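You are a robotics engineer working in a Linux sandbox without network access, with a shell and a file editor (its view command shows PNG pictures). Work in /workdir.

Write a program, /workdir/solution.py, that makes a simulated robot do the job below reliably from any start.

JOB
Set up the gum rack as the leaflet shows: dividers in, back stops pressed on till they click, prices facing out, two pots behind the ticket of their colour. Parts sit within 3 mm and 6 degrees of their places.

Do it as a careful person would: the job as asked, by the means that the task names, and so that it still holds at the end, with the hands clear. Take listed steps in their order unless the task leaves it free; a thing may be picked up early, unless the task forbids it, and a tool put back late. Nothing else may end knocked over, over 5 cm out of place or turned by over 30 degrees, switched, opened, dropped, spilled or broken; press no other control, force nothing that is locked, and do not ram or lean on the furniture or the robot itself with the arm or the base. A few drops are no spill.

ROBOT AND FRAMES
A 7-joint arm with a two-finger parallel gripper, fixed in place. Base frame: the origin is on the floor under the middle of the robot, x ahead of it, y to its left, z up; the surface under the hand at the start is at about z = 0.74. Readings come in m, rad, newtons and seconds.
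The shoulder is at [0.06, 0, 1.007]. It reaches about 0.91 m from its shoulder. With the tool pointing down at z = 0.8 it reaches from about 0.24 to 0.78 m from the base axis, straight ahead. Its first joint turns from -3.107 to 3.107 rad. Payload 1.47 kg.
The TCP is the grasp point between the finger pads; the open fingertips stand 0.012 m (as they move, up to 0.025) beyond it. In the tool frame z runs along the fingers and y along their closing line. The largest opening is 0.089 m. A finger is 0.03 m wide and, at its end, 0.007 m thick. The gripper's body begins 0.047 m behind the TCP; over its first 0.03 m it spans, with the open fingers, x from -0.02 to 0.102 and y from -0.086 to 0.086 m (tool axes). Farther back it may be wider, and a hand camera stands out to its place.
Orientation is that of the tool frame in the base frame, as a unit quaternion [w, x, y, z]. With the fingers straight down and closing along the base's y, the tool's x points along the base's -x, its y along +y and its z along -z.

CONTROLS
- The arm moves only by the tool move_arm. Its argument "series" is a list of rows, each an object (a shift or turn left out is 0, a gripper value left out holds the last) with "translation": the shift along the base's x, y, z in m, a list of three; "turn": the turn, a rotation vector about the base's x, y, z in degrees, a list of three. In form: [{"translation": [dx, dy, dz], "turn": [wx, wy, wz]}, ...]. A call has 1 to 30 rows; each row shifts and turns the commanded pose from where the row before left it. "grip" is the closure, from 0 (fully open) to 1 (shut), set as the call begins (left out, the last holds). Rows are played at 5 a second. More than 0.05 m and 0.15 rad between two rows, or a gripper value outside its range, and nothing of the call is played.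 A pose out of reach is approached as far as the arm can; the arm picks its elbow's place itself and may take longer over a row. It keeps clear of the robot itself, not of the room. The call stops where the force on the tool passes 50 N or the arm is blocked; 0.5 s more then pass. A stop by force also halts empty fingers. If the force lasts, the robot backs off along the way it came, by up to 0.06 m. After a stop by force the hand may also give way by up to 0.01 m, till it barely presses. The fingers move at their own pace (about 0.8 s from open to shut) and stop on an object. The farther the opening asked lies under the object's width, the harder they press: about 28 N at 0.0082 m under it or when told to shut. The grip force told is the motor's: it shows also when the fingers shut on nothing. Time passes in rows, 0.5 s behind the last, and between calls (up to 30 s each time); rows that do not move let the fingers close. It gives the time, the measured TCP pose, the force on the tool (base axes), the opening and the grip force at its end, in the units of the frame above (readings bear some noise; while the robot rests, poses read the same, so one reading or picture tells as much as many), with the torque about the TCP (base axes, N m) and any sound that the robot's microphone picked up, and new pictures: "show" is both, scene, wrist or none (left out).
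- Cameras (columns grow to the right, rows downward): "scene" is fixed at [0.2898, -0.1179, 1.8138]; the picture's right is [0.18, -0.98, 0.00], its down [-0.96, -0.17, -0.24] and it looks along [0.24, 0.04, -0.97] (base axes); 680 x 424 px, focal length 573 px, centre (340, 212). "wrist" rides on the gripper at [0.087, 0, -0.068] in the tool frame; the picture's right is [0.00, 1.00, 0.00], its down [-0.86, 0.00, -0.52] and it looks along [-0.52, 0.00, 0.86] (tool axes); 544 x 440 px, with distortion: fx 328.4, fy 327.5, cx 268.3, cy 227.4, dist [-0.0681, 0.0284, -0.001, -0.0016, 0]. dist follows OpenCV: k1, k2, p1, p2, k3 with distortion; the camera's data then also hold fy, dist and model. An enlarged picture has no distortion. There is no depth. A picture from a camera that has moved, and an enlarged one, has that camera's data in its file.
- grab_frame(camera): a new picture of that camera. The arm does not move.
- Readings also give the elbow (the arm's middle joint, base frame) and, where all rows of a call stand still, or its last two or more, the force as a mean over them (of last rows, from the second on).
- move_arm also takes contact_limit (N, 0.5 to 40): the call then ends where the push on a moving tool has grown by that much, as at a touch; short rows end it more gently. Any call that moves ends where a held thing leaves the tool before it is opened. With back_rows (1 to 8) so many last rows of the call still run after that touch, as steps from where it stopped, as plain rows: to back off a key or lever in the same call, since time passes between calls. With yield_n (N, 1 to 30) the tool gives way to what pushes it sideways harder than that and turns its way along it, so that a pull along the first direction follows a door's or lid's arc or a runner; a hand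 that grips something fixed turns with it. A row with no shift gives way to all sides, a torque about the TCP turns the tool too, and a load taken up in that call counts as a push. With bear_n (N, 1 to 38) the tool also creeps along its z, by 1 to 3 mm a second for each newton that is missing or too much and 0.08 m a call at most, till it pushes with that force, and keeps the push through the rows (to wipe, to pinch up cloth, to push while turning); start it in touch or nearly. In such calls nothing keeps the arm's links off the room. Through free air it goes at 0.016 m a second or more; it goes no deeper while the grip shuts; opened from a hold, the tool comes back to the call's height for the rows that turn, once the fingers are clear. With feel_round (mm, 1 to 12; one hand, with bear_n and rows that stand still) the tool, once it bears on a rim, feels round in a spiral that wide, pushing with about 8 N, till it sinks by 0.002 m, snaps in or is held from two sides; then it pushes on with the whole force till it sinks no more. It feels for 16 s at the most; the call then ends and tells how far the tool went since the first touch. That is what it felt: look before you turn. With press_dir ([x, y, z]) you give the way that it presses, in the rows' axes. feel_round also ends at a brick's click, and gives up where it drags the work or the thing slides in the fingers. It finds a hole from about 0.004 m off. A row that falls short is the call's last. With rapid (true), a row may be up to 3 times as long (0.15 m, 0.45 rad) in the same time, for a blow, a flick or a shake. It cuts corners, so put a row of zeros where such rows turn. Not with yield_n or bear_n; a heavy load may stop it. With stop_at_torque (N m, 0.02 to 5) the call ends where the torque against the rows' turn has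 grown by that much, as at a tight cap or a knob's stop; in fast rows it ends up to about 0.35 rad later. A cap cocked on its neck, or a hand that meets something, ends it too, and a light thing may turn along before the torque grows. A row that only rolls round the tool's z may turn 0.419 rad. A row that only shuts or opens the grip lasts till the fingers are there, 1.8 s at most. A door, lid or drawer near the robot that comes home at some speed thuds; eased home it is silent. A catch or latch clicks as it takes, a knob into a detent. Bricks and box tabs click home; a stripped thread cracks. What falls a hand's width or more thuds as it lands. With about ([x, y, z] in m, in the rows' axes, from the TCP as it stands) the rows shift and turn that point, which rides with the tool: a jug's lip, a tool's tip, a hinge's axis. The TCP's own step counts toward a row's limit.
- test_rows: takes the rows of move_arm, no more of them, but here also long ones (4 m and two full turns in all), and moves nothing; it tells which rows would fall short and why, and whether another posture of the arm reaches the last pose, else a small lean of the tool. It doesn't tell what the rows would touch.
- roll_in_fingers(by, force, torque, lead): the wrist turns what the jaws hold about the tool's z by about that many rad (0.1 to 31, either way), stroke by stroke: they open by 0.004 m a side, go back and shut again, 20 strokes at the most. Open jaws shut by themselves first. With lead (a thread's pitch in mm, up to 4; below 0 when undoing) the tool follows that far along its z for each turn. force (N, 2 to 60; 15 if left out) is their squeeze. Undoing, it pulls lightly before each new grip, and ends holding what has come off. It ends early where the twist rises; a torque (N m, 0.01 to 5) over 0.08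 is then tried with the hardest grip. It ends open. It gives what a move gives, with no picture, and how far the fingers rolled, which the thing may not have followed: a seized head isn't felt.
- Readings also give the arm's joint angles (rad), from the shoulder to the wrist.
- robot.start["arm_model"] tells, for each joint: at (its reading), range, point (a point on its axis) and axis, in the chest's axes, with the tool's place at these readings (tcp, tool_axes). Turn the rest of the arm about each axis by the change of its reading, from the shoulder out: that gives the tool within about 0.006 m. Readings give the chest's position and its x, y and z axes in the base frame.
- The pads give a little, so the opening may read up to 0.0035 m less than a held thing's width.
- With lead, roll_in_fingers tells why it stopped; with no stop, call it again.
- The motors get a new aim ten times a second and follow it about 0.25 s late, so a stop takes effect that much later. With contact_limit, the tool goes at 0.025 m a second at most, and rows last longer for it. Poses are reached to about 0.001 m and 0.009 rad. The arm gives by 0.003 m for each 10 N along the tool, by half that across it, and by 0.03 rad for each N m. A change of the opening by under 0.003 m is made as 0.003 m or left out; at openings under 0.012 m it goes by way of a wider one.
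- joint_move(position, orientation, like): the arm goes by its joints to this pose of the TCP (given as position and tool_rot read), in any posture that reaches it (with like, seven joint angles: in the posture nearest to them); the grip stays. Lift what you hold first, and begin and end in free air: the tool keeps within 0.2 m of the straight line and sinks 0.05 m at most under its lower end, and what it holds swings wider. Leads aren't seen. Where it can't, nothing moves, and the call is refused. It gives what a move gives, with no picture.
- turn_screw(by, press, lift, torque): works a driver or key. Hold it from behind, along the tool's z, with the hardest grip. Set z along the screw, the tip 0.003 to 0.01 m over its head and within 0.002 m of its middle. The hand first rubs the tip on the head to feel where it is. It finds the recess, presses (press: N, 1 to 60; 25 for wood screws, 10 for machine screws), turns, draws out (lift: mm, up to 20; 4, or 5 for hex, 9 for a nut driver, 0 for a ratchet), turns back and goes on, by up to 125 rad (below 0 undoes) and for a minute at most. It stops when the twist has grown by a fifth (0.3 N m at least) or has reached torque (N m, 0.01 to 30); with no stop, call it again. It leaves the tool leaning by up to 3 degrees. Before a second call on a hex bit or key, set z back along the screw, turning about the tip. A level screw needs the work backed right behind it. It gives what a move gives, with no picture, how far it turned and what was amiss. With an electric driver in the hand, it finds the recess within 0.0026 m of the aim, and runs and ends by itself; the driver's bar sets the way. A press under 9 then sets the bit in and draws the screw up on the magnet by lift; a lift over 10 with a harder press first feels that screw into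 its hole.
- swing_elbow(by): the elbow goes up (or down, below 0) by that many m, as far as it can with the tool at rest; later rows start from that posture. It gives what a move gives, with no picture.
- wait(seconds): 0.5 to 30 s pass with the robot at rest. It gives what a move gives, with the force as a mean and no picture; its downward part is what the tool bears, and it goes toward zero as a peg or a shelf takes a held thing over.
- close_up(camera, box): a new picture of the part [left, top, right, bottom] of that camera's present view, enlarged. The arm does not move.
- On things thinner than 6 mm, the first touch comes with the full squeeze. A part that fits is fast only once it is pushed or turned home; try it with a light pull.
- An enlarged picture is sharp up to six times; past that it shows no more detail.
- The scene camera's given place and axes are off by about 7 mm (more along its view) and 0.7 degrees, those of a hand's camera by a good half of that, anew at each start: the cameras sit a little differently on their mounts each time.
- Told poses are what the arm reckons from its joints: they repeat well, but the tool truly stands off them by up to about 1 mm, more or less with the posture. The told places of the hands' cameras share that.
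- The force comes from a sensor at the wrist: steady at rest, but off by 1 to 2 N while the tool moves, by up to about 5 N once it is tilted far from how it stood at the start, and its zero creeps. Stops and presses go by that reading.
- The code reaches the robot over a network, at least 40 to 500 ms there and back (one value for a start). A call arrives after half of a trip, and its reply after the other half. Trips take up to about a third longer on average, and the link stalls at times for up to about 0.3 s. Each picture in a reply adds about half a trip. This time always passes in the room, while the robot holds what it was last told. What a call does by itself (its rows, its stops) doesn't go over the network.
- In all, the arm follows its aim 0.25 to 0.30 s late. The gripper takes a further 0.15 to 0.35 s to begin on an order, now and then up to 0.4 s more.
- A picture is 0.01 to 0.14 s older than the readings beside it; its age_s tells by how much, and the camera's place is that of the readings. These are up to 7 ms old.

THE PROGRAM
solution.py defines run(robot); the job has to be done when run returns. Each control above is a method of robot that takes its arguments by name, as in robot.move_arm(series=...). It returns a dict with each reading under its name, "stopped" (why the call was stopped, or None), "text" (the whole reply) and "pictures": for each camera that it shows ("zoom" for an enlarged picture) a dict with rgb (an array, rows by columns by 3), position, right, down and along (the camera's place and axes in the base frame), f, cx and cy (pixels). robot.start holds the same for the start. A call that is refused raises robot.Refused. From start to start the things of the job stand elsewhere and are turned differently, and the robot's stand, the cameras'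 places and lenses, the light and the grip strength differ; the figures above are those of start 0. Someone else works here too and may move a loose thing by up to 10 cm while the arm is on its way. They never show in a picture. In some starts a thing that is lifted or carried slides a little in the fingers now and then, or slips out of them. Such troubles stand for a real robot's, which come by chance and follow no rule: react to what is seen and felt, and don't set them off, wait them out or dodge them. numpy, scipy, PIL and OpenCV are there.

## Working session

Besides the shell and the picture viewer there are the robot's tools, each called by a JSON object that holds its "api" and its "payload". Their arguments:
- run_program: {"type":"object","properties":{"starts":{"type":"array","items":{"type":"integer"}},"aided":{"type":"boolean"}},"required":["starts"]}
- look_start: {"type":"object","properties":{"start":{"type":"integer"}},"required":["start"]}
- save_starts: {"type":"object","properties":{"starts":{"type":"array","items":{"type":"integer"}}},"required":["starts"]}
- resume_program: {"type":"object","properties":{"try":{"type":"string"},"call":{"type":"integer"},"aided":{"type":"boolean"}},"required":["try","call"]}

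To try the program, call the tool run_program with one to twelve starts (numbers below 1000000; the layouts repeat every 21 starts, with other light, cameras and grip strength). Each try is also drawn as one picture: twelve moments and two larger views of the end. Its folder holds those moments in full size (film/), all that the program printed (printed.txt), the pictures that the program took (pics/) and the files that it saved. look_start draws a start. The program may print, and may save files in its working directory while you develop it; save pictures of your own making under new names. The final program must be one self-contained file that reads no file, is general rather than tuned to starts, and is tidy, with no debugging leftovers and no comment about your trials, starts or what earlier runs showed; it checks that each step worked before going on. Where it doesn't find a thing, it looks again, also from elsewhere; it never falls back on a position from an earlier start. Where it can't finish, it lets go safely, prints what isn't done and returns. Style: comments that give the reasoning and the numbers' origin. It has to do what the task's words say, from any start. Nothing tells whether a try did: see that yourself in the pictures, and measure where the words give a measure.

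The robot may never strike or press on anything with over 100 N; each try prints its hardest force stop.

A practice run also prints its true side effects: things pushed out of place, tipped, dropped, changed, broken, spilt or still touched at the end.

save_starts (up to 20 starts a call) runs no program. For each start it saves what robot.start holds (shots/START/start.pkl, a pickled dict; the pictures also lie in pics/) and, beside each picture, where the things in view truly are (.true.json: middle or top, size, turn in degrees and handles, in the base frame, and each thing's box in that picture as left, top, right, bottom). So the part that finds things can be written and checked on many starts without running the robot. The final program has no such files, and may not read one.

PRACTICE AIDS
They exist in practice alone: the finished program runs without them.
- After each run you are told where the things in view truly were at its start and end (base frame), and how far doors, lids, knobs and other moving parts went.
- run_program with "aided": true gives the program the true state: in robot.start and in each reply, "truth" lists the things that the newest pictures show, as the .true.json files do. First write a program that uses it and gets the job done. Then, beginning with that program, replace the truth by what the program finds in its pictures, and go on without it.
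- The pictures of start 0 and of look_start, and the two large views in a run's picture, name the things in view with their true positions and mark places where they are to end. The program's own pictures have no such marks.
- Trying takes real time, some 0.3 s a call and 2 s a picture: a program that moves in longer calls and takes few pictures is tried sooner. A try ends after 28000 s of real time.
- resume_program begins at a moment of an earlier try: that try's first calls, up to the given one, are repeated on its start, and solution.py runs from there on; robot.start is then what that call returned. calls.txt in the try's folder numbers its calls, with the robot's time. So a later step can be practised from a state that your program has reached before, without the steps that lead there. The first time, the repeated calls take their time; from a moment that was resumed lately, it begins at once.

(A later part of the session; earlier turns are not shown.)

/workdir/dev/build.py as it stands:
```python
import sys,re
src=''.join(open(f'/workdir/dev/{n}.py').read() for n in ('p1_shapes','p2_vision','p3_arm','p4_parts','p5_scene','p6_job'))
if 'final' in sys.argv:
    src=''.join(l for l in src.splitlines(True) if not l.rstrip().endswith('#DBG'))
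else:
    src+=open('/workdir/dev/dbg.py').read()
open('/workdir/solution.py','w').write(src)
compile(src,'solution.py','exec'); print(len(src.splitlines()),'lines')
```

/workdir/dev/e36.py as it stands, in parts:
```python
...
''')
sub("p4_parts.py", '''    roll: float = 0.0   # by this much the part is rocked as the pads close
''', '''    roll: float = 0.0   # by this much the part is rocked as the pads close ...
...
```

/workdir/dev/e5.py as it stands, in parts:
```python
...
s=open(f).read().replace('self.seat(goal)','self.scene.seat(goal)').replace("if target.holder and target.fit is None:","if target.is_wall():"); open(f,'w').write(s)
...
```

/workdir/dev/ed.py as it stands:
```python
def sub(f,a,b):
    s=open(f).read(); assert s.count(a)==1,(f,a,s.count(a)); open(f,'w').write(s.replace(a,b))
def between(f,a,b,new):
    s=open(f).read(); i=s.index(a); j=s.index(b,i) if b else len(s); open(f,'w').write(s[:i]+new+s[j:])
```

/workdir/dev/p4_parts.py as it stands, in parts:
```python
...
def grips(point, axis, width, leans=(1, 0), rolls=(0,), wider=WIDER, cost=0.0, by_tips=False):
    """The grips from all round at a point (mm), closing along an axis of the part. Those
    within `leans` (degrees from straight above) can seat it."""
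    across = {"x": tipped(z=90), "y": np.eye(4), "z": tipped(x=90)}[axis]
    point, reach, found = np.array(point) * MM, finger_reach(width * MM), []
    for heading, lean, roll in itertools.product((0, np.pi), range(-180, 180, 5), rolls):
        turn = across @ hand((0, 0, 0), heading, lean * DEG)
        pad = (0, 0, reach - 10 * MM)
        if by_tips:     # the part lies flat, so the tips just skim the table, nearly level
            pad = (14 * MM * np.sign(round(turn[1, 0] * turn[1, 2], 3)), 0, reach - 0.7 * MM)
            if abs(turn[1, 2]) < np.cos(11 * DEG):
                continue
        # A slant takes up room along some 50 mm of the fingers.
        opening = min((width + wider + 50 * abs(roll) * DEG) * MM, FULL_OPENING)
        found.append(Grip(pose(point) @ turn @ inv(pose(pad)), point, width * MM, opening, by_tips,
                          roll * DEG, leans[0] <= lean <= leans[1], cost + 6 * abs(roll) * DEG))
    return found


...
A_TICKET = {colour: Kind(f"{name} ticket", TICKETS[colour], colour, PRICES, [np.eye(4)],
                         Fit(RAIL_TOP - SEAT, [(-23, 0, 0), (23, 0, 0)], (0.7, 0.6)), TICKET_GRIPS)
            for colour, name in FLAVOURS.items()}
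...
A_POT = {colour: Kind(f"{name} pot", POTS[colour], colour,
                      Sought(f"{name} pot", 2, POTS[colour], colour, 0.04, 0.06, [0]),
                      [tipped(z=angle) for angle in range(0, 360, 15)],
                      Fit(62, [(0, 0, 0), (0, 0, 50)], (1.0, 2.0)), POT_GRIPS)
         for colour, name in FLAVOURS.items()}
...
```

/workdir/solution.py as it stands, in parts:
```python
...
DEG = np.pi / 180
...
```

{"api": "run_program", "payload": {"starts": [229,231,232,233,234,235,236,237,238,239,240,241], "aided": false}}

```text
start 229: the program crashed; ended at 621 s after 394 calls; force stops 0; side effects: none; picture: runs/032_start229/film.png
truly, at the start (base frame, m): lane deck middle [0.482, -0.068, 0.752], turned 107.0 degrees; lane divider middle [0.549, 0.194, 0.772], turned -91.0 degrees; lane divider middle [0.549, 0.16, 0.772], turned -91.0 degrees; lane divider middle [0.548, 0.126, 0.772], turned -91.0 degrees; lane divider middle [0.548, 0.092, 0.772], turned -91.0 degrees; mint price ticket middle [0.603, 0.279, 0.774], turned -82.0 degrees; mint gum pot middle [0.689, -0.456, 0.78], turned -176.0 degrees; mint gum pot middle [0.5, -0.241, 0.78], turned -9.0 degrees; peach price ticket middle [0.651, 0.286, 0.774], turned -82.0 degrees; peach gum pot middle [0.692, -0.306, 0.78], turned 17.0 degrees; peach gum pot middle [0.581, -0.495, 0.78], turned -81.0 degrees; blueberry price ticket middle [0.556, 0.273, 0.774], turned -82.0 degrees; blueberry gum pot middle [0.605, -0.38, 0.78], turned 50.0 degrees; blueberry gum pot middle [0.462, -0.359, 0.78], turned 32.0 degrees; back stop middle [0.408, 0.37, 0.771], turned -109.0 degrees; back stop middle [0.783, 0.353, 0.771], turned -108.0 degrees
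truly, at the end (base frame, m): lane deck middle [0.482, -0.068, 0.752], turned 107.0 degrees; lane divider middle [0.452, 0.021, 0.773], turned -73.0 degrees; lane divider middle [0.471, -0.039, 0.773], turned -72.0 degrees; lane divider middle [0.489, -0.098, 0.773], turned -73.0 degrees; lane divider middle [0.507, -0.157, 0.773], turned -73.0 degrees; mint price ticket middle [0.585, -0.101, 0.775], turned 107.0 degrees; mint gum pot middle [0.689, -0.456, 0.78], turned -176.0 degrees; mint gum pot middle [0.5, -0.241, 0.78], turned -9.0 degrees; peach price ticket middle [0.566, -0.042, 0.775], turned 107.0 degrees; peach gum pot middle [0.692, -0.306, 0.78], turned 17.0 degrees; peach gum pot middle [0.581, -0.495, 0.78], turned -81.0 degrees; blueberry price ticket middle [0.548, 0.017, 0.775], turned 107.0 degrees; blueberry gum pot middle [0.605, -0.38, 0.78], turned 50.0 degrees; blueberry gum pot middle [0.462, -0.359, 0.78], turned 32.0 degrees; back stop middle [0.45, -0.143, 0.782], turned 108.0 degrees; back stop middle [0.413, -0.025, 0.782], turned 108.0 degrees
Traceback (most recent call last):
  File "solution.py", line 2284, in run
    job.fit_part(*to_do[0])
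    ~~~~~~~~~~~~^^^^^^^^^^^
  File "solution.py", line 2244, in fit_part
    self.advance(part)
    ~~~~~~~~~~~~^^^^^^
  File "solution.py", line 2207, in advance
    pick, target = planner.straight_in(part)[1], self.goal
                   ~~~~~~~~~~~~~~~~~~~^^^^^^
  File "solution.py", line 1701, in straight_in
    picks = self.picks(part, [grip for grip in self.kind.grips if grip.seats])
  File "solution.py", line 1687, in picks
    for grip, tool in zip(grips, part @ twin @ tools):
                                 ~~~~~~~~~~~~^~~~~~~
ValueError: matmul: Input operand 1 has a mismatch in its core dimension 0, with gufunc signature (n?,k),(k,m?)->(n?,m?) (size 0 is different from 4)

start 231: the program crashed; ended at 777 s after 460 calls; force stops 0; side effects: none; picture: runs/032_start231/film.png
truly, at the start (base frame, m): lane deck middle [0.49, -0.055, 0.752], turned -19.0 degrees; lane divider middle [0.587, 0.215, 0.772], turned -92.0 degrees; lane divider middle [0.586, 0.181, 0.772], turned -92.0 degrees; lane divider middle [0.585, 0.147, 0.772], turned -92.0 degrees; lane divider middle [0.584, 0.113, 0.772], turned -92.0 degrees; mint price ticket middle [0.606, 0.306, 0.774], turned -89.0 degrees; mint gum pot middle [0.728, -0.412, 0.78], turned -10.0 degrees; mint gum pot middle [0.51, -0.244, 0.78], turned -36.0 degrees; peach price ticket middle [0.654, 0.307, 0.774], turned -89.0 degrees; peach gum pot middle [0.626, -0.261, 0.78], turned 33.0 degrees; peach gum pot middle [0.439, -0.328, 0.78], turned -16.0 degrees; blueberry price ticket middle [0.558, 0.304, 0.774], turned -89.0 degrees; blueberry gum pot middle [0.555, -0.418, 0.78], turned 72.0 degrees; blueberry gum pot middle [0.521, -0.328, 0.78], turned 21.0 degrees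; back stop middle [0.393, 0.305, 0.771], turned -84.0 degrees; back stop middle [0.758, 0.281, 0.771], turned -111.0 degrees
truly, at the end (base frame, m): lane deck middle [0.49, -0.055, 0.752], turned -19.0 degrees; lane divider middle [0.578, -0.083, 0.773], turned -19.0 degrees; lane divider middle [0.52, -0.063, 0.773], turned -19.0 degrees; lane divider middle [0.462, -0.042, 0.773], turned -19.0 degrees; lane divider middle [0.402, -0.022, 0.773], turned -19.0 degrees; mint price ticket middle [0.403, -0.117, 0.775], turned -19.0 degrees; mint gum pot middle [0.728, -0.412, 0.78], turned -10.0 degrees; mint gum pot middle [0.51, -0.244, 0.78], turned -36.0 degrees; peach price ticket middle [0.461, -0.139, 0.775], turned -19.0 degrees; peach gum pot middle [0.626, -0.261, 0.78], turned 33.0 degrees; peach gum pot middle [0.439, -0.328, 0.78], turned -16.0 degrees; blueberry price ticket middle [0.519, -0.16, 0.775], turned -19.0 degrees; blueberry gum pot middle [0.555, -0.418, 0.78], turned 72.0 degrees; blueberry gum pot middle [0.521, -0.328, 0.78], turned 21.0 degrees; back stop middle [0.449, 0.015, 0.782], turned -19.0 degrees; back stop middle [0.566, -0.026, 0.782], turned -20.0 degrees
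Traceback (most recent call last):
  File "solution.py", line 2284, in run
    job.fit_part(*to_do[0])
    ~~~~~~~~~~~~^^^^^^^^^^^
  File "solution.py", line 2244, in fit_part
    self.advance(part)
    ~~~~~~~~~~~~^^^^^^
  File "solution.py", line 2207, in advance
    pick, target = planner.straight_in(part)[1], self.goal
                   ~~~~~~~~~~~~~~~~~~~^^^^^^
  File "solution.py", line 1701, in straight_in
    picks = self.picks(part, [grip for grip in self.kind.grips if grip.seats])
  File "solution.py", line 1687, in picks
    for grip, tool in zip(grips, part @ twin @ tools):
                                 ~~~~~~~~~~~~^~~~~~~
ValueError: matmul: Input operand 1 has a mismatch in its core dimension 0, with gufunc signature (n?,k),(k,m?)->(n?,m?) (size 0 is different from 4)

start 232: the program crashed; ended at 700 s after 385 calls; force stops 0; side effects: none; picture: runs/032_start232/film.png
truly, at the start (base frame, m): lane deck middle [0.462, -0.078, 0.752], turned -18.0 degrees; lane divider middle [0.553, 0.2, 0.772], turned -77.0 degrees; lane divider middle [0.561, 0.167, 0.772], turned -77.0 degrees; lane divider middle [0.568, 0.134, 0.772], turned -77.0 degrees; lane divider middle [0.576, 0.101, 0.772], turned -77.0 degrees; mint price ticket middle [0.567, 0.296, 0.774], turned -86.0 degrees; mint gum pot middle [0.719, -0.38, 0.78], turned 14.0 degrees; mint gum pot middle [0.64, -0.215, 0.78], turned -16.0 degrees; peach price ticket middle [0.615, 0.3, 0.774], turned -86.0 degrees; peach gum pot middle [0.621, -0.296, 0.78], turned 25.0 degrees; peach gum pot middle [0.579, -0.462, 0.78], turned 1.0 degrees; blueberry price ticket middle [0.519, 0.293, 0.774], turned -86.0 degrees; blueberry gum pot middle [0.605, -0.38,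 0.78], turned 50.0 degrees; blueberry gum pot middle [0.434, -0.326, 0.78], turned 4.0 degrees; back stop middle [0.38, 0.246, 0.771], turned -77.0 degrees; back stop middle [0.762, 0.392, 0.771], turned -78.0 degrees
truly, at the end (base frame, m): lane deck middle [0.461, -0.078, 0.752], turned -18.0 degrees; lane divider middle [0.551, -0.105, 0.773], turned -18.0 degrees; lane divider middle [0.433, -0.067, 0.773], turned -19.0 degrees; lane divider middle [0.374, -0.047, 0.773], turned -18.0 degrees; lane divider middle [0.492, -0.085, 0.773], turned -18.0 degrees; mint price ticket middle [0.376, -0.142, 0.775], turned -18.0 degrees; mint gum pot middle [0.719, -0.38, 0.78], turned 14.0 degrees; mint gum pot middle [0.64, -0.215, 0.78], turned -16.0 degrees; peach price ticket middle [0.433, -0.162, 0.775], turned -18.0 degrees; peach gum pot middle [0.621, -0.296, 0.78], turned 25.0 degrees; peach gum pot middle [0.579, -0.462, 0.78], turned 1.0 degrees; blueberry price ticket middle [0.493, -0.182, 0.775], turned -18.0 degrees; blueberry gum pot middle [0.605, -0.38, 0.78], turned 50.0 degrees; blueberry gum pot middle [0.434, -0.326, 0.78], turned 4.0 degrees; back stop middle [0.419, -0.009, 0.782], turned -18.0 degrees; back stop middle [0.537, -0.048, 0.782], turned -18.0 degrees
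Traceback (most recent call last):
  File "solution.py", line 2284, in run
    job.fit_part(*to_do[0])
    ~~~~~~~~~~~~^^^^^^^^^^^
  File "solution.py", line 2244, in fit_part
    self.advance(part)
    ~~~~~~~~~~~~^^^^^^
  File "solution.py", line 2207, in advance
    pick, target = planner.straight_in(part)[1], self.goal
                   ~~~~~~~~~~~~~~~~~~~^^^^^^
  File "solution.py", line 1701, in straight_in
    picks = self.picks(part, [grip for grip in self.kind.grips if grip.seats])
  File "solution.py", line 1687, in picks
    for grip, tool in zip(grips, part @ twin @ tools):
                                 ~~~~~~~~~~~~^~~~~~~
ValueError: matmul: Input operand 1 has a mismatch in its core dimension 0, with gufunc signature (n?,k),(k,m?)->(n?,m?) (size 0 is different from 4)

start 233: the program crashed; ended at 571 s after 369 calls; force stops 0; side effects: none; picture: runs/032_start233/film.png
truly, at the start (base frame, m): lane deck middle [0.259, -0.311, 0.752], turned -137.0 degrees; lane divider middle [0.631, -0.306, 0.772], turned -160.0 degrees; lane divider middle [0.599, -0.318, 0.772], turned -160.0 degrees; lane divider middle [0.567, -0.33, 0.772], turned -160.0 degrees; lane divider middle [0.535, -0.341, 0.772], turned -160.0 degrees; mint price ticket middle [0.61, -0.116, 0.774], turned -129.0 degrees; mint gum pot middle [0.173, -0.771, 0.78], turned -28.0 degrees; mint gum pot middle [0.308, -0.528, 0.78], turned -82.0 degrees; peach price ticket middle [0.647, -0.146, 0.774], turned -129.0 degrees; peach gum pot middle [0.362, -0.615, 0.78], turned -16.0 degrees; peach gum pot middle [0.054, -0.547, 0.78], turned -49.0 degrees; blueberry price ticket middle [0.572, -0.086, 0.774], turned -129.0 degrees; blueberry gum pot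 middle [0.223, -0.656, 0.78], turned 16.0 degrees; blueberry gum pot middle [0.146, -0.475, 0.78], turned 8.0 degrees; back stop middle [0.675, -0.016, 0.771], turned -129.0 degrees; back stop middle [0.786, -0.212, 0.771], turned -163.0 degrees
truly, at the end (base frame, m): lane deck middle [0.259, -0.311, 0.752], turned -137.0 degrees; lane divider middle [0.193, -0.376, 0.773], turned -137.0 degrees; lane divider middle [0.238, -0.333, 0.773], turned -137.0 degrees; lane divider middle [0.284, -0.292, 0.773], turned -137.0 degrees; lane divider middle [0.329, -0.249, 0.773], turned -137.0 degrees; mint price ticket middle [0.245, -0.205, 0.775], turned -137.0 degrees; mint gum pot middle [0.173, -0.771, 0.78], turned -28.0 degrees; mint gum pot middle [0.308, -0.528, 0.78], turned -82.0 degrees; peach price ticket middle [0.199, -0.247, 0.775], turned -137.0 degrees; peach gum pot middle [0.362, -0.615, 0.78], turned -16.0 degrees; peach gum pot middle [0.054, -0.547, 0.78], turned -49.0 degrees; blueberry price ticket middle [0.155, -0.289, 0.775], turned -137.0 degrees; blueberry gum pot middle [0.223, -0.656, 0.78], turned 16.0 degrees; blueberry gum pot middle [0.146, -0.475, 0.78], turned 8.0 degrees; back stop middle [0.341, -0.307, 0.782], turned -137.0 degrees; back stop middle [0.25, -0.392, 0.782], turned -137.0 degrees
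Traceback (most recent call last):
  File "solution.py", line 2284, in run
    job.fit_part(*to_do[0])
    ~~~~~~~~~~~~^^^^^^^^^^^
  File "solution.py", line 2244, in fit_part
    self.advance(part)
    ~~~~~~~~~~~~^^^^^^
  File "solution.py", line 2207, in advance
    pick, target = planner.straight_in(part)[1], self.goal
                   ~~~~~~~~~~~~~~~~~~~^^^^^^
  File "solution.py", line 1701, in straight_in
    picks = self.picks(part, [grip for grip in self.kind.grips if grip.seats])
  File "solution.py", line 1687, in picks
    for grip, tool in zip(grips, part @ twin @ tools):
                                 ~~~~~~~~~~~~^~~~~~~
ValueError: matmul: Input operand 1 has a mismatch in its core dimension 0, with gufunc signature (n?,k),(k,m?)->(n?,m?) (size 0 is different from 4)

start 234: the program crashed; ended at 670 s after 398 calls; force stops 0; side effects: none; picture: runs/032_start234/film.png
truly, at the start (base frame, m): lane deck middle [0.536, 0.022, 0.752], turned 171.0 degrees; lane divider middle [0.611, 0.273, 0.772], turned -87.0 degrees; lane divider middle [0.613, 0.239, 0.772], turned -87.0 degrees; lane divider middle [0.614, 0.205, 0.772], turned -87.0 degrees; lane divider middle [0.616, 0.171, 0.772], turned -87.0 degrees; mint price ticket middle [0.637, 0.374, 0.774], turned -94.0 degrees; mint gum pot middle [0.641, -0.403, 0.78], turned -22.0 degrees; mint gum pot middle [0.482, -0.14, 0.78], turned -34.0 degrees; peach price ticket middle [0.685, 0.371, 0.774], turned -94.0 degrees; peach gum pot middle [0.682, -0.184, 0.78], turned 2.0 degrees; peach gum pot middle [0.411, -0.269, 0.78], turned -33.0 degrees; blueberry price ticket middle [0.589, 0.377, 0.774], turned -94.0 degrees; blueberry gum pot middle [0.674, -0.305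, 0.78], turned 53.0 degrees; blueberry gum pot middle [0.576, -0.223, 0.78], turned 32.0 degrees; back stop middle [0.496, 0.528, 0.771], turned -98.0 degrees; back stop middle [0.705, 0.493, 0.771], turned -103.0 degrees
truly, at the end (base frame, m): lane deck middle [0.534, 0.023, 0.752], turned 171.0 degrees; lane divider middle [0.442, 0.034, 0.773], turned 171.0 degrees; lane divider middle [0.504, 0.024, 0.773], turned 171.0 degrees; lane divider middle [0.565, 0.015, 0.773], turned 171.0 degrees; lane divider middle [0.626, 0.006, 0.773], turned 171.0 degrees; mint price ticket middle [0.61, 0.1, 0.775], turned 171.0 degrees; mint gum pot middle [0.641, -0.403, 0.78], turned -22.0 degrees; mint gum pot middle [0.482, -0.14, 0.78], turned -34.0 degrees; peach price ticket middle [0.547, 0.109, 0.775], turned 171.0 degrees; peach gum pot middle [0.682, -0.184, 0.78], turned 2.0 degrees; peach gum pot middle [0.411, -0.269, 0.78], turned -33.0 degrees; blueberry price ticket middle [0.486, 0.119, 0.775], turned 171.0 degrees; blueberry gum pot middle [0.674, -0.305, 0.78], turned 53.0 degrees; blueberry gum pot middle [0.576, -0.223, 0.78], turned 32.0 degrees; back stop middle [0.465, -0.02, 0.782], turned 171.0 degrees; back stop middle [0.526, -0.03, 0.782], turned 171.0 degrees
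Traceback (most recent call last):
  File "solution.py", line 2284, in run
    job.fit_part(*to_do[0])
    ~~~~~~~~~~~~^^^^^^^^^^^
  File "solution.py", line 2244, in fit_part
    self.advance(part)
    ~~~~~~~~~~~~^^^^^^
  File "solution.py", line 2207, in advance
    pick, target = planner.straight_in(part)[1], self.goal
                   ~~~~~~~~~~~~~~~~~~~^^^^^^
  File "solution.py", line 1701, in straight_in
    picks = self.picks(part, [grip for grip in self.kind.grips if grip.seats])
  File "solution.py", line 1687, in picks
    for grip, tool in zip(grips, part @ twin @ tools):
                                 ~~~~~~~~~~~~^~~~~~~
ValueError: matmul: Input operand 1 has a mismatch in its core dimension 0, with gufunc signature (n?,k),(k,m?)->(n?,m?) (size 0 is different from 4)

start 235: the program crashed; ended at 833 s after 476 calls; force stops 0; side effects: none; picture: runs/032_start235/film.png
truly, at the start (base frame, m): lane deck middle [0.528, -0.065, 0.752], turned 98.0 degrees; lane divider middle [0.583, 0.202, 0.772], turned -86.0 degrees; lane divider middle [0.585, 0.169, 0.772], turned -86.0 degrees; lane divider middle [0.588, 0.135, 0.772], turned -86.0 degrees; lane divider middle [0.591, 0.101, 0.772], turned -86.0 degrees; mint price ticket middle [0.529, 0.291, 0.774], turned -101.0 degrees; mint gum pot middle [0.527, -0.533, 0.78], turned -81.0 degrees; mint gum pot middle [0.472, -0.242, 0.78], turned -2.0 degrees; peach price ticket middle [0.577, 0.281, 0.774], turned -101.0 degrees; peach gum pot middle [0.694, -0.234, 0.78], turned -4.0 degrees; peach gum pot middle [0.554, -0.457, 0.78], turned 5.0 degrees; blueberry price ticket middle [0.482, 0.3, 0.774], turned -101.0 degrees; blueberry gum pot middle [0.613, -0.38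, 0.78], turned 75.0 degrees; blueberry gum pot middle [0.529, -0.348, 0.78], turned 20.0 degrees; back stop middle [0.388, 0.36, 0.771], turned -110.0 degrees; back stop middle [0.65, 0.406, 0.771], turned -76.0 degrees
truly, at the end (base frame, m): lane deck middle [0.53, -0.065, 0.752], turned 98.0 degrees; lane divider middle [0.515, 0.027, 0.773], turned -82.0 degrees; lane divider middle [0.522, -0.034, 0.773], turned -82.0 degrees; lane divider middle [0.532, -0.096, 0.773], turned -82.0 degrees; lane divider middle [0.541, -0.158, 0.773], turned -82.0 degrees; mint price ticket middle [0.625, -0.115, 0.775], turned 98.0 degrees; mint gum pot middle [0.527, -0.533, 0.78], turned -81.0 degrees; mint gum pot middle [0.472, -0.242, 0.78], turned -2.0 degrees; peach price ticket middle [0.616, -0.053, 0.775], turned 98.0 degrees; peach gum pot middle [0.694, -0.234, 0.78], turned -4.0 degrees; peach gum pot middle [0.554, -0.457, 0.78], turned 5.0 degrees; blueberry price ticket middle [0.608, 0.009, 0.775], turned 98.0 degrees; blueberry gum pot middle [0.613, -0.38, 0.78], turned 75.0 degrees; blueberry gum pot middle [0.529, -0.348, 0.78], turned 20.0 degrees; back stop middle [0.486, -0.134, 0.782], turned 98.0 degrees; back stop middle [0.468, -0.011, 0.782], turned 98.0 degrees
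Traceback (most recent call last):
  File "solution.py", line 2284, in run
    job.fit_part(*to_do[0])
    ~~~~~~~~~~~~^^^^^^^^^^^
  File "solution.py", line 2244, in fit_part
    self.advance(part)
    ~~~~~~~~~~~~^^^^^^
  File "solution.py", line 2207, in advance
    pick, target = planner.straight_in(part)[1], self.goal
                   ~~~~~~~~~~~~~~~~~~~^^^^^^
  File "solution.py", line 1701, in straight_in
    picks = self.picks(part, [grip for grip in self.kind.grips if grip.seats])
  File "solution.py", line 1687, in picks
    for grip, tool in zip(grips, part @ twin @ tools):
                                 ~~~~~~~~~~~~^~~~~~~
ValueError: matmul: Input operand 1 has a mismatch in its core dimension 0, with gufunc signature (n?,k),(k,m?)->(n?,m?) (size 0 is different from 4)

start 236: the program ran to its end; ended at 1231 s after 679 calls; force stops 0; side effects: none; picture: runs/032_start236/film.png
truly, at the start (base frame, m): lane deck middle [0.532, -0.104, 0.752], turned -1.0 degrees; lane divider middle [0.641, 0.166, 0.772], turned -89.0 degrees; lane divider middle [0.642, 0.132, 0.772], turned -89.0 degrees; lane divider middle [0.642, 0.098, 0.772], turned -89.0 degrees; lane divider middle [0.642, 0.064, 0.772], turned -89.0 degrees; mint price ticket middle [0.503, 0.283, 0.774], turned -87.0 degrees; mint gum pot middle [0.665, -0.468, 0.78], turned -8.0 degrees; mint gum pot middle [0.45, -0.265, 0.78], turned -14.0 degrees; peach price ticket middle [0.551, 0.285, 0.774], turned -87.0 degrees; peach gum pot middle [0.699, -0.199, 0.78], turned 25.0 degrees; peach gum pot middle [0.408, -0.449, 0.78], turned -158.0 degrees; blueberry price ticket middle [0.456, 0.28, 0.774], turned -87.0 degrees; blueberry gum pot middle [0.615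, -0.36, 0.78], turned 51.0 degrees; blueberry gum pot middle [0.558, -0.273, 0.78], turned -129.0 degrees; back stop middle [0.466, 0.389, 0.771], turned -63.0 degrees; back stop middle [0.744, 0.258, 0.771], turned -125.0 degrees
truly, at the end (base frame, m): lane deck middle [0.531, -0.104, 0.752], turned 0.0 degrees; lane divider middle [0.624, -0.102, 0.773], turned -1.0 degrees; lane divider middle [0.562, -0.101, 0.773], turned -1.0 degrees; lane divider middle [0.5, -0.101, 0.773], turned 0.0 degrees; lane divider middle [0.438, -0.1, 0.773], turned -1.0 degrees; mint price ticket middle [0.469, -0.19, 0.775], turned -1.0 degrees; mint gum pot middle [0.665, -0.468, 0.78], turned -8.0 degrees; mint gum pot middle [0.45, -0.265, 0.78], turned -14.0 degrees; peach price ticket middle [0.53, -0.191, 0.775], turned -1.0 degrees; peach gum pot middle [0.699, -0.199, 0.78], turned 25.0 degrees; peach gum pot middle [0.408, -0.449, 0.78], turned -158.0 degrees; blueberry price ticket middle [0.45, 0.277, 0.774], turned -84.0 degrees; blueberry gum pot middle [0.615, -0.36, 0.78], turned 51.0 degrees; blueberry gum pot middle [0.558, -0.273, 0.78], turned -129.0 degrees; back stop middle [0.47, -0.05, 0.782], turned 0.0 degrees; back stop middle [0.594, -0.051, 0.782], turned 0.0 degrees
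Not done: blueberry ticket, mint pot, peach pot, blueberry pot, mint pot, peach pot, blueberry pot (no blueberry ticket is to be found).

start 237: the program crashed; ended at 593 s after 355 calls; force stops 0; side effects: none; picture: runs/032_start237/film.png
truly, at the start (base frame, m): lane deck middle [0.623, -0.056, 0.752], turned 165.0 degrees; lane divider middle [0.557, 0.213, 0.772], turned -87.0 degrees; lane divider middle [0.56, 0.179, 0.772], turned -87.0 degrees; lane divider middle [0.562, 0.145, 0.772], turned -87.0 degrees; lane divider middle [0.564, 0.111, 0.772], turned -87.0 degrees; mint price ticket middle [0.583, 0.298, 0.774], turned -84.0 degrees; mint gum pot middle [0.73, -0.41, 0.78], turned -2.0 degrees; mint gum pot middle [0.442, -0.151, 0.78], turned 1.0 degrees; peach price ticket middle [0.631, 0.303, 0.774], turned -84.0 degrees; peach gum pot middle [0.669, -0.268, 0.78], turned 30.0 degrees; peach gum pot middle [0.49, -0.425, 0.78], turned -31.0 degrees; blueberry price ticket middle [0.535, 0.293, 0.774], turned -84.0 degrees; blueberry gum pot middle [0.556, -0.253, 0.78], turned 17.0 degrees; blueberry gum pot middle [0.48, -0.333, 0.78], turned 2.0 degrees; back stop middle [0.398, 0.272, 0.771], turned -117.0 degrees; back stop middle [0.774, 0.384, 0.771], turned -83.0 degrees
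truly, at the end (base frame, m): lane deck middle [0.622, -0.056, 0.752], turned 165.0 degrees; lane divider middle [0.532, -0.034, 0.773], turned 165.0 degrees; lane divider middle [0.592, -0.05, 0.773], turned 165.0 degrees; lane divider middle [0.652, -0.066, 0.773], turned 165.0 degrees; lane divider middle [0.711, -0.082, 0.773], turned 165.0 degrees; mint price ticket middle [0.705, 0.011, 0.775], turned 165.0 degrees; mint gum pot middle [0.73, -0.41, 0.78], turned -2.0 degrees; mint gum pot middle [0.442, -0.151, 0.78], turned 1.0 degrees; peach price ticket middle [0.645, 0.029, 0.775], turned 165.0 degrees; peach gum pot middle [0.669, -0.268, 0.78], turned 30.0 degrees; peach gum pot middle [0.49, -0.425, 0.78], turned -31.0 degrees; blueberry price ticket middle [0.585, 0.045, 0.775], turned 165.0 degrees; blueberry gum pot middle [0.556, -0.253, 0.78], turned 17.0 degrees; blueberry gum pot middle [0.48, -0.333, 0.78], turned 2.0 degrees; back stop middle [0.668, -0.123, 0.782], turned 164.0 degrees; back stop middle [0.548, -0.091, 0.782], turned 165.0 degrees
Traceback (most recent call last):
  File "solution.py", line 2284, in run
    job.fit_part(*to_do[0])
    ~~~~~~~~~~~~^^^^^^^^^^^
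  File "solution.py", line 2244, in fit_part
    self.advance(part)
    ~~~~~~~~~~~~^^^^^^
  File "solution.py", line 2207, in advance
    pick, target = planner.straight_in(part)[1], self.goal
                   ~~~~~~~~~~~~~~~~~~~^^^^^^
  File "solution.py", line 1701, in straight_in
    picks = self.picks(part, [grip for grip in self.kind.grips if grip.seats])
  File "solution.py", line 1687, in picks
    for grip, tool in zip(grips, part @ twin @ tools):
                                 ~~~~~~~~~~~~^~~~~~~
ValueError: matmul: Input operand 1 has a mismatch in its core dimension 0, with gufunc signature (n?,k),(k,m?)->(n?,m?) (size 0 is different from 4)

start 238: the program crashed; ended at 576 s after 361 calls; force stops 0; side effects: none; picture: runs/032_start238/film.png
truly, at the start (base frame, m): lane deck middle [0.499, -0.119, 0.752], turned -25.0 degrees; lane divider middle [0.609, 0.158, 0.772], turned -90.0 degrees; lane divider middle [0.61, 0.124, 0.772], turned -90.0 degrees; lane divider middle [0.61, 0.09, 0.772], turned -90.0 degrees; lane divider middle [0.61, 0.056, 0.772], turned -90.0 degrees; mint price ticket middle [0.561, 0.238, 0.774], turned -79.0 degrees; mint gum pot middle [0.634, -0.55, 0.78], turned 1.0 degrees; mint gum pot middle [0.519, -0.302, 0.78], turned -54.0 degrees; peach price ticket middle [0.608, 0.247, 0.774], turned -79.0 degrees; peach gum pot middle [0.611, -0.305, 0.78], turned 26.0 degrees; peach gum pot middle [0.392, -0.37, 0.78], turned -14.0 degrees; blueberry price ticket middle [0.514, 0.229, 0.774], turned -79.0 degrees; blueberry gum pot middle [0.622, -0.466, 0.78], turned 59.0 degrees; blueberry gum pot middle [0.49, -0.423, 0.78], turned 39.0 degrees; back stop middle [0.383, 0.295, 0.771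], turned -82.0 degrees; back stop middle [0.722, 0.292, 0.771], turned -95.0 degrees
truly, at the end (base frame, m): lane deck middle [0.498, -0.119, 0.752], turned -25.0 degrees; lane divider middle [0.584, -0.156, 0.773], turned -25.0 degrees; lane divider middle [0.527, -0.13, 0.773], turned -25.0 degrees; lane divider middle [0.471, -0.104, 0.773], turned -25.0 degrees; lane divider middle [0.415, -0.077, 0.773], turned -25.0 degrees; mint price ticket middle [0.406, -0.173, 0.775], turned -25.0 degrees; mint gum pot middle [0.519, -0.302, 0.78], turned -54.0 degrees; peach price ticket middle [0.461, -0.198, 0.775], turned -25.0 degrees; peach gum pot middle [0.611, -0.305, 0.78], turned 26.0 degrees; peach gum pot middle [0.392, -0.37, 0.78], turned -14.0 degrees; blueberry price ticket middle [0.518, -0.225, 0.775], turned -25.0 degrees; blueberry gum pot middle [0.622, -0.466, 0.78], turned 59.0 degrees; blueberry gum pot middle [0.49, -0.423, 0.78], turned 39.0 degrees; back stop middle [0.464, -0.045, 0.782], turned -25.0 degrees; back stop middle [0.577, -0.097, 0.782], turned -25.0 degrees; back stop middle [0.52, -0.071, 0.782], turned -25.0 degrees
Traceback (most recent call last):
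  File "solution.py", line 2284, in run
    job.fit_part(*to_do[0])
    ~~~~~~~~~~~~^^^^^^^^^^^
  File "solution.py", line 2244, in fit_part
    self.advance(part)
    ~~~~~~~~~~~~^^^^^^
  File "solution.py", line 2207, in advance
    pick, target = planner.straight_in(part)[1], self.goal
                   ~~~~~~~~~~~~~~~~~~~^^^^^^
  File "solution.py", line 1701, in straight_in
    picks = self.picks(part, [grip for grip in self.kind.grips if grip.seats])
  File "solution.py", line 1687, in picks
    for grip, tool in zip(grips, part @ twin @ tools):
                                 ~~~~~~~~~~~~^~~~~~~
ValueError: matmul: Input operand 1 has a mismatch in its core dimension 0, with gufunc signature (n?,k),(k,m?)->(n?,m?) (size 0 is different from 4)

start 239: the program crashed; ended at 611 s after 382 calls; force stops 0; side effects: none; picture: runs/032_start239/film.png
truly, at the start (base frame, m): lane deck middle [0.432, -0.054, 0.752], turned -168.0 degrees; lane divider middle [0.52, 0.21, 0.772], turned -84.0 degrees; lane divider middle [0.523, 0.176, 0.772], turned -84.0 degrees; lane divider middle [0.527, 0.142, 0.772], turned -84.0 degrees; lane divider middle [0.53, 0.109, 0.772], turned -84.0 degrees; mint price ticket middle [0.634, 0.303, 0.774], turned -89.0 degrees; mint gum pot middle [0.696, -0.416, 0.78], turned 14.0 degrees; mint gum pot middle [0.429, -0.247, 0.78], turned 95.0 degrees; peach price ticket middle [0.682, 0.304, 0.774], turned -89.0 degrees; peach gum pot middle [0.601, -0.295, 0.78], turned 13.0 degrees; peach gum pot middle [0.418, -0.365, 0.78], turned -82.0 degrees; blueberry price ticket middle [0.586, 0.302, 0.774], turned -89.0 degrees; blueberry gum pot middle [0.614, -0.401, 0.78], turned 33.0 degrees; blueberry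 gum pot middle [0.508, -0.365, 0.78], turned -156.0 degrees; back stop middle [0.489, 0.344, 0.771], turned -77.0 degrees; back stop middle [0.677, 0.398, 0.771], turned -68.0 degrees
truly, at the end (base frame, m): lane deck middle [0.431, -0.053, 0.752], turned -168.0 degrees; lane divider middle [0.34, -0.075, 0.773], turned -168.0 degrees; lane divider middle [0.401, -0.062, 0.773], turned -168.0 degrees; lane divider middle [0.461, -0.049, 0.773], turned -168.0 degrees; lane divider middle [0.522, -0.037, 0.773], turned -168.0 degrees; mint price ticket middle [0.473, 0.046, 0.775], turned -168.0 degrees; mint gum pot middle [0.696, -0.416, 0.78], turned 14.0 degrees; mint gum pot middle [0.429, -0.247, 0.78], turned 95.0 degrees; peach price ticket middle [0.412, 0.032, 0.775], turned -168.0 degrees; peach gum pot middle [0.601, -0.295, 0.78], turned 13.0 degrees; peach gum pot middle [0.418, -0.365, 0.78], turned -82.0 degrees; blueberry price ticket middle [0.352, 0.021, 0.775], turned -168.0 degrees; blueberry gum pot middle [0.614, -0.401, 0.78], turned 33.0 degrees; blueberry gum pot middle [0.508, -0.365, 0.78], turned -156.0 degrees; back stop middle [0.381, -0.118, 0.782], turned -169.0 degrees; back stop middle [0.441, -0.105, 0.782], turned -168.0 degrees
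Traceback (most recent call last):
  File "solution.py", line 2284, in run
    job.fit_part(*to_do[0])
    ~~~~~~~~~~~~^^^^^^^^^^^
  File "solution.py", line 2244, in fit_part
    self.advance(part)
    ~~~~~~~~~~~~^^^^^^
  File "solution.py", line 2207, in advance
    pick, target = planner.straight_in(part)[1], self.goal
                   ~~~~~~~~~~~~~~~~~~~^^^^^^
  File "solution.py", line 1701, in straight_in
    picks = self.picks(part, [grip for grip in self.kind.grips if grip.seats])
  File "solution.py", line 1687, in picks
    for grip, tool in zip(grips, part @ twin @ tools):
                                 ~~~~~~~~~~~~^~~~~~~
ValueError: matmul: Input operand 1 has a mismatch in its core dimension 0, with gufunc signature (n?,k),(k,m?)->(n?,m?) (size 0 is different from 4)

start 240: the program crashed; ended at 762 s after 414 calls; force stops 0; side effects: none; picture: runs/032_start240/film.png
truly, at the start (base frame, m): lane deck middle [0.636, 0.058, 0.752], turned 4.0 degrees; lane divider middle [0.446, 0.321, 0.772], turned -79.0 degrees; lane divider middle [0.453, 0.288, 0.772], turned -79.0 degrees; lane divider middle [0.459, 0.255, 0.772], turned -79.0 degrees; lane divider middle [0.466, 0.221, 0.772], turned -79.0 degrees; mint price ticket middle [0.655, 0.304, 0.774], turned -85.0 degrees; mint gum pot middle [0.623, -0.34, 0.78], turned -21.0 degrees; mint gum pot middle [0.41, -0.078, 0.78], turned -152.0 degrees; peach price ticket middle [0.702, 0.308, 0.774], turned -85.0 degrees; peach gum pot middle [0.683, -0.115, 0.78], turned 16.0 degrees; peach gum pot middle [0.511, -0.319, 0.78], turned -11.0 degrees; blueberry price ticket middle [0.607, 0.299, 0.774], turned -85.0 degrees; blueberry gum pot middle [0.733, -0.238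, 0.78], turned 50.0 degrees; blueberry gum pot middle [0.533, -0.229, 0.78], turned 13.0 degrees; back stop middle [0.632, 0.431, 0.771], turned -125.0 degrees; back stop middle [0.736, 0.417, 0.771], turned -128.0 degrees
truly, at the end (base frame, m): lane deck middle [0.624, 0.053, 0.752], turned 6.0 degrees; lane divider middle [0.715, 0.064, 0.773], turned 6.0 degrees; lane divider middle [0.653, 0.058, 0.773], turned 6.0 degrees; lane divider middle [0.591, 0.052, 0.773], turned 6.0 degrees; lane divider middle [0.53, 0.046, 0.773], turned 6.0 degrees; mint price ticket middle [0.57, -0.042, 0.775], turned 6.0 degrees; mint gum pot middle [0.623, -0.34, 0.78], turned -21.0 degrees; mint gum pot middle [0.41, -0.078, 0.78], turned -152.0 degrees; peach price ticket middle [0.633, -0.034, 0.775], turned 6.0 degrees; peach gum pot middle [0.683, -0.115, 0.78], turned 16.0 degrees; peach gum pot middle [0.511, -0.319, 0.78], turned -11.0 degrees; blueberry price ticket middle [0.694, -0.027, 0.775], turned 6.0 degrees; blueberry gum pot middle [0.733, -0.238, 0.78], turned 50.0 degrees; blueberry gum pot middle [0.533, -0.229, 0.78], turned 13.0 degrees; back stop middle [0.619, 0.105, 0.782], turned 6.0 degrees; back stop middle [0.68, 0.111, 0.782], turned 5.0 degrees
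Traceback (most recent call last):
  File "solution.py", line 2284, in run
    job.fit_part(*to_do[0])
    ~~~~~~~~~~~~^^^^^^^^^^^
  File "solution.py", line 2244, in fit_part
    self.advance(part)
    ~~~~~~~~~~~~^^^^^^
  File "solution.py", line 2207, in advance
    pick, target = planner.straight_in(part)[1], self.goal
                   ~~~~~~~~~~~~~~~~~~~^^^^^^
  File "solution.py", line 1701, in straight_in
    picks = self.picks(part, [grip for grip in self.kind.grips if grip.seats])
  File "solution.py", line 1687, in picks
    for grip, tool in zip(grips, part @ twin @ tools):
                                 ~~~~~~~~~~~~^~~~~~~
ValueError: matmul: Input operand 1 has a mismatch in its core dimension 0, with gufunc signature (n?,k),(k,m?)->(n?,m?) (size 0 is different from 4)

start 241: the program crashed; ended at 671 s after 379 calls; force stops 0; side effects: none; picture: runs/032_start241/film.png
truly, at the start (base frame, m): lane deck middle [0.428, -0.077, 0.752], turned -105.0 degrees; lane divider middle [0.641, 0.219, 0.772], turned -89.0 degrees; lane divider middle [0.642, 0.185, 0.772], turned -89.0 degrees; lane divider middle [0.643, 0.151, 0.772], turned -89.0 degrees; lane divider middle [0.643, 0.117, 0.772], turned -89.0 degrees; mint price ticket middle [0.626, 0.305, 0.774], turned -91.0 degrees; mint gum pot middle [0.708, -0.347, 0.78], turned -7.0 degrees; mint gum pot middle [0.648, -0.173, 0.78], turned -19.0 degrees; peach price ticket middle [0.674, 0.305, 0.774], turned -91.0 degrees; peach gum pot middle [0.617, -0.272, 0.78], turned 11.0 degrees; peach gum pot middle [0.593, -0.478, 0.78], turned -19.0 degrees; blueberry price ticket middle [0.578, 0.306, 0.774], turned -91.0 degrees; blueberry gum pot middle [0.609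, -0.367, 0.78], turned -6.0 degrees; blueberry gum pot middle [0.515, -0.348, 0.78], turned 44.0 degrees; back stop middle [0.468, 0.248, 0.771], turned -114.0 degrees; back stop middle [0.671, 0.412, 0.771], turned -67.0 degrees
truly, at the end (base frame, m): lane deck middle [0.426, -0.078, 0.752], turned -105.0 degrees; lane divider middle [0.405, -0.168, 0.773], turned -105.0 degrees; lane divider middle [0.42, -0.108, 0.773], turned -105.0 degrees; lane divider middle [0.437, -0.048, 0.773], turned -105.0 degrees; lane divider middle [0.453, 0.012, 0.773], turned -105.0 degrees; mint price ticket middle [0.358, 0.005, 0.775], turned -104.0 degrees; mint gum pot middle [0.708, -0.347, 0.78], turned -7.0 degrees; mint gum pot middle [0.648, -0.173, 0.78], turned -19.0 degrees; peach price ticket middle [0.342, -0.055, 0.775], turned -105.0 degrees; peach gum pot middle [0.617, -0.272, 0.78], turned 11.0 degrees; peach gum pot middle [0.593, -0.478, 0.78], turned -19.0 degrees; blueberry price ticket middle [0.326, -0.115, 0.775], turned -105.0 degrees; blueberry gum pot middle [0.609, -0.367, 0.78], turned -6.0 degrees; blueberry gum pot middle [0.515, -0.348, 0.78], turned 44.0 degrees; back stop middle [0.494, -0.032, 0.782], turned -105.0 degrees; back stop middle [0.477, -0.091, 0.782], turned -105.0 degrees
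Traceback (most recent call last):
  File "solution.py", line 2284, in run
    job.fit_part(*to_do[0])
    ~~~~~~~~~~~~^^^^^^^^^^^
  File "solution.py", line 2244, in fit_part
    self.advance(part)
    ~~~~~~~~~~~~^^^^^^
  File "solution.py", line 2207, in advance
    pick, target = planner.straight_in(part)[1], self.goal
                   ~~~~~~~~~~~~~~~~~~~^^^^^^
  File "solution.py", line 1701, in straight_in
    picks = self.picks(part, [grip for grip in self.kind.grips if grip.seats])
  File "solution.py", line 1687, in picks
    for grip, tool in zip(grips, part @ twin @ tools):
                                 ~~~~~~~~~~~~^~~~~~~
ValueError: matmul: Input operand 1 has a mismatch in its core dimension 0, with gufunc signature (n?,k),(k,m?)->(n?,m?) (size 0 is different from 4)
```

```bash
cd /workdir/dev && python3 - <<'E'
from ed import sub
sub('p4_parts.py','''                          roll * DEG, leans[0] <= lean <= leans[1], cost + 6 * abs(roll) * DEG))''',
'''                          roll=roll * DEG, seats=leans[0] <= lean <= leans[1],
                          cost=cost + 6 * abs(roll) * DEG))''')
E
grep -n "Grip(" p*.py; python3 build.py; cd ..; python3 - <<'E'
import solution as s
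for k in [s.A_DIVIDER,s.A_STOP,*s.A_TICKET.values(),*s.A_POT.values()]:
    print(k.name,len(k.grips),sum(g.seats for g in k.grips),{type(g.seats).__name__ for g in k.grips},sorted({g.slew for g in k.grips}),sorted({round(g.cost,2) for g in k.grips}))
E
ls runs/032_start236 runs/032_start236/pics | head -20; ls runs/032_start236/pics | wc -l; cat dev/picsat.py; sed -n 1,5p runs/032_start236/calls.txt
```

```text
p4_parts.py:90:        found.append(Grip(pose(point) @ turn @ inv(pose(pad)), point, width * MM, opening, by_tips,
p6_job.py:6:PUSHING = Grip(np.eye(4), np.zeros(3), 0.023, 0.025, True)
2472 lines
divider 2544 238 {'bool'} [-10, 0.0, 10] [0.0, 0.21, 0.35, 0.42, 0.5, 0.62, 0.63, 0.8, 0.85, 1.12, 3.0, 3.35, 3.62]
back stop 6048 6 {'bool'} [0.0] [0.0, 1.05, 2.09]
mint ticket 2896 224 {'bool'} [-10, 0.0, 10] [0.0, 0.21, 0.42, 0.5, 0.63, 0.8, 3.0]
peach ticket 2896 224 {'bool'} [-10, 0.0, 10] [0.0, 0.21, 0.42, 0.5, 0.63, 0.8, 3.0]
blueberry ticket 2896 224 {'bool'} [-10, 0.0, 10] [0.0, 0.21, 0.42, 0.5, 0.63, 0.8, 3.0]
mint pot 432 22 {'bool'} [0.0] [0.0]
peach pot 432 22 {'bool'} [0.0] [0.0]
blueberry pot 432 22 {'bool'} [0.0] [0.0]
runs/032_start236:
calls.txt
film
film.png
pics
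printed.txt
solution.py

runs/032_start236/pics:
000_scene.json
000_scene.png
000_wrist.json
000_wrist.png
005_zoom.json
005_zoom.png
007_zoom.json
007_zoom.png
010_zoom.json
010_zoom.png
012_zoom.json
478
import glob,json,re,sys
def pics(run):
    calls=[l.split() for l in open(run+'/calls.txt') if 'grab_frame' in l or 'close_up' in l]
    ps=sorted(glob.glob(run+'/pics/*.png'),key=lambda p:int(re.findall(r'(\d+)_[a-z]+\.png',p)[0]))[2:]
    return [(int(c[0]),float(c[1]),p) for c,p in zip(calls,ps)]
if __name__=='__main__':
    run,t0,t1=sys.argv[1],float(sys.argv[2]),float(sys.argv[3])
    print(' '.join(p for c,t,p in pics(run) if t0<=t<=t1 and 'zoom' not in p))
1 3.4 s joint_move
2 5.6 s move_arm
3 6.8 s move_arm
4 7.0 s close_up
5 8.8 s move_arm
```

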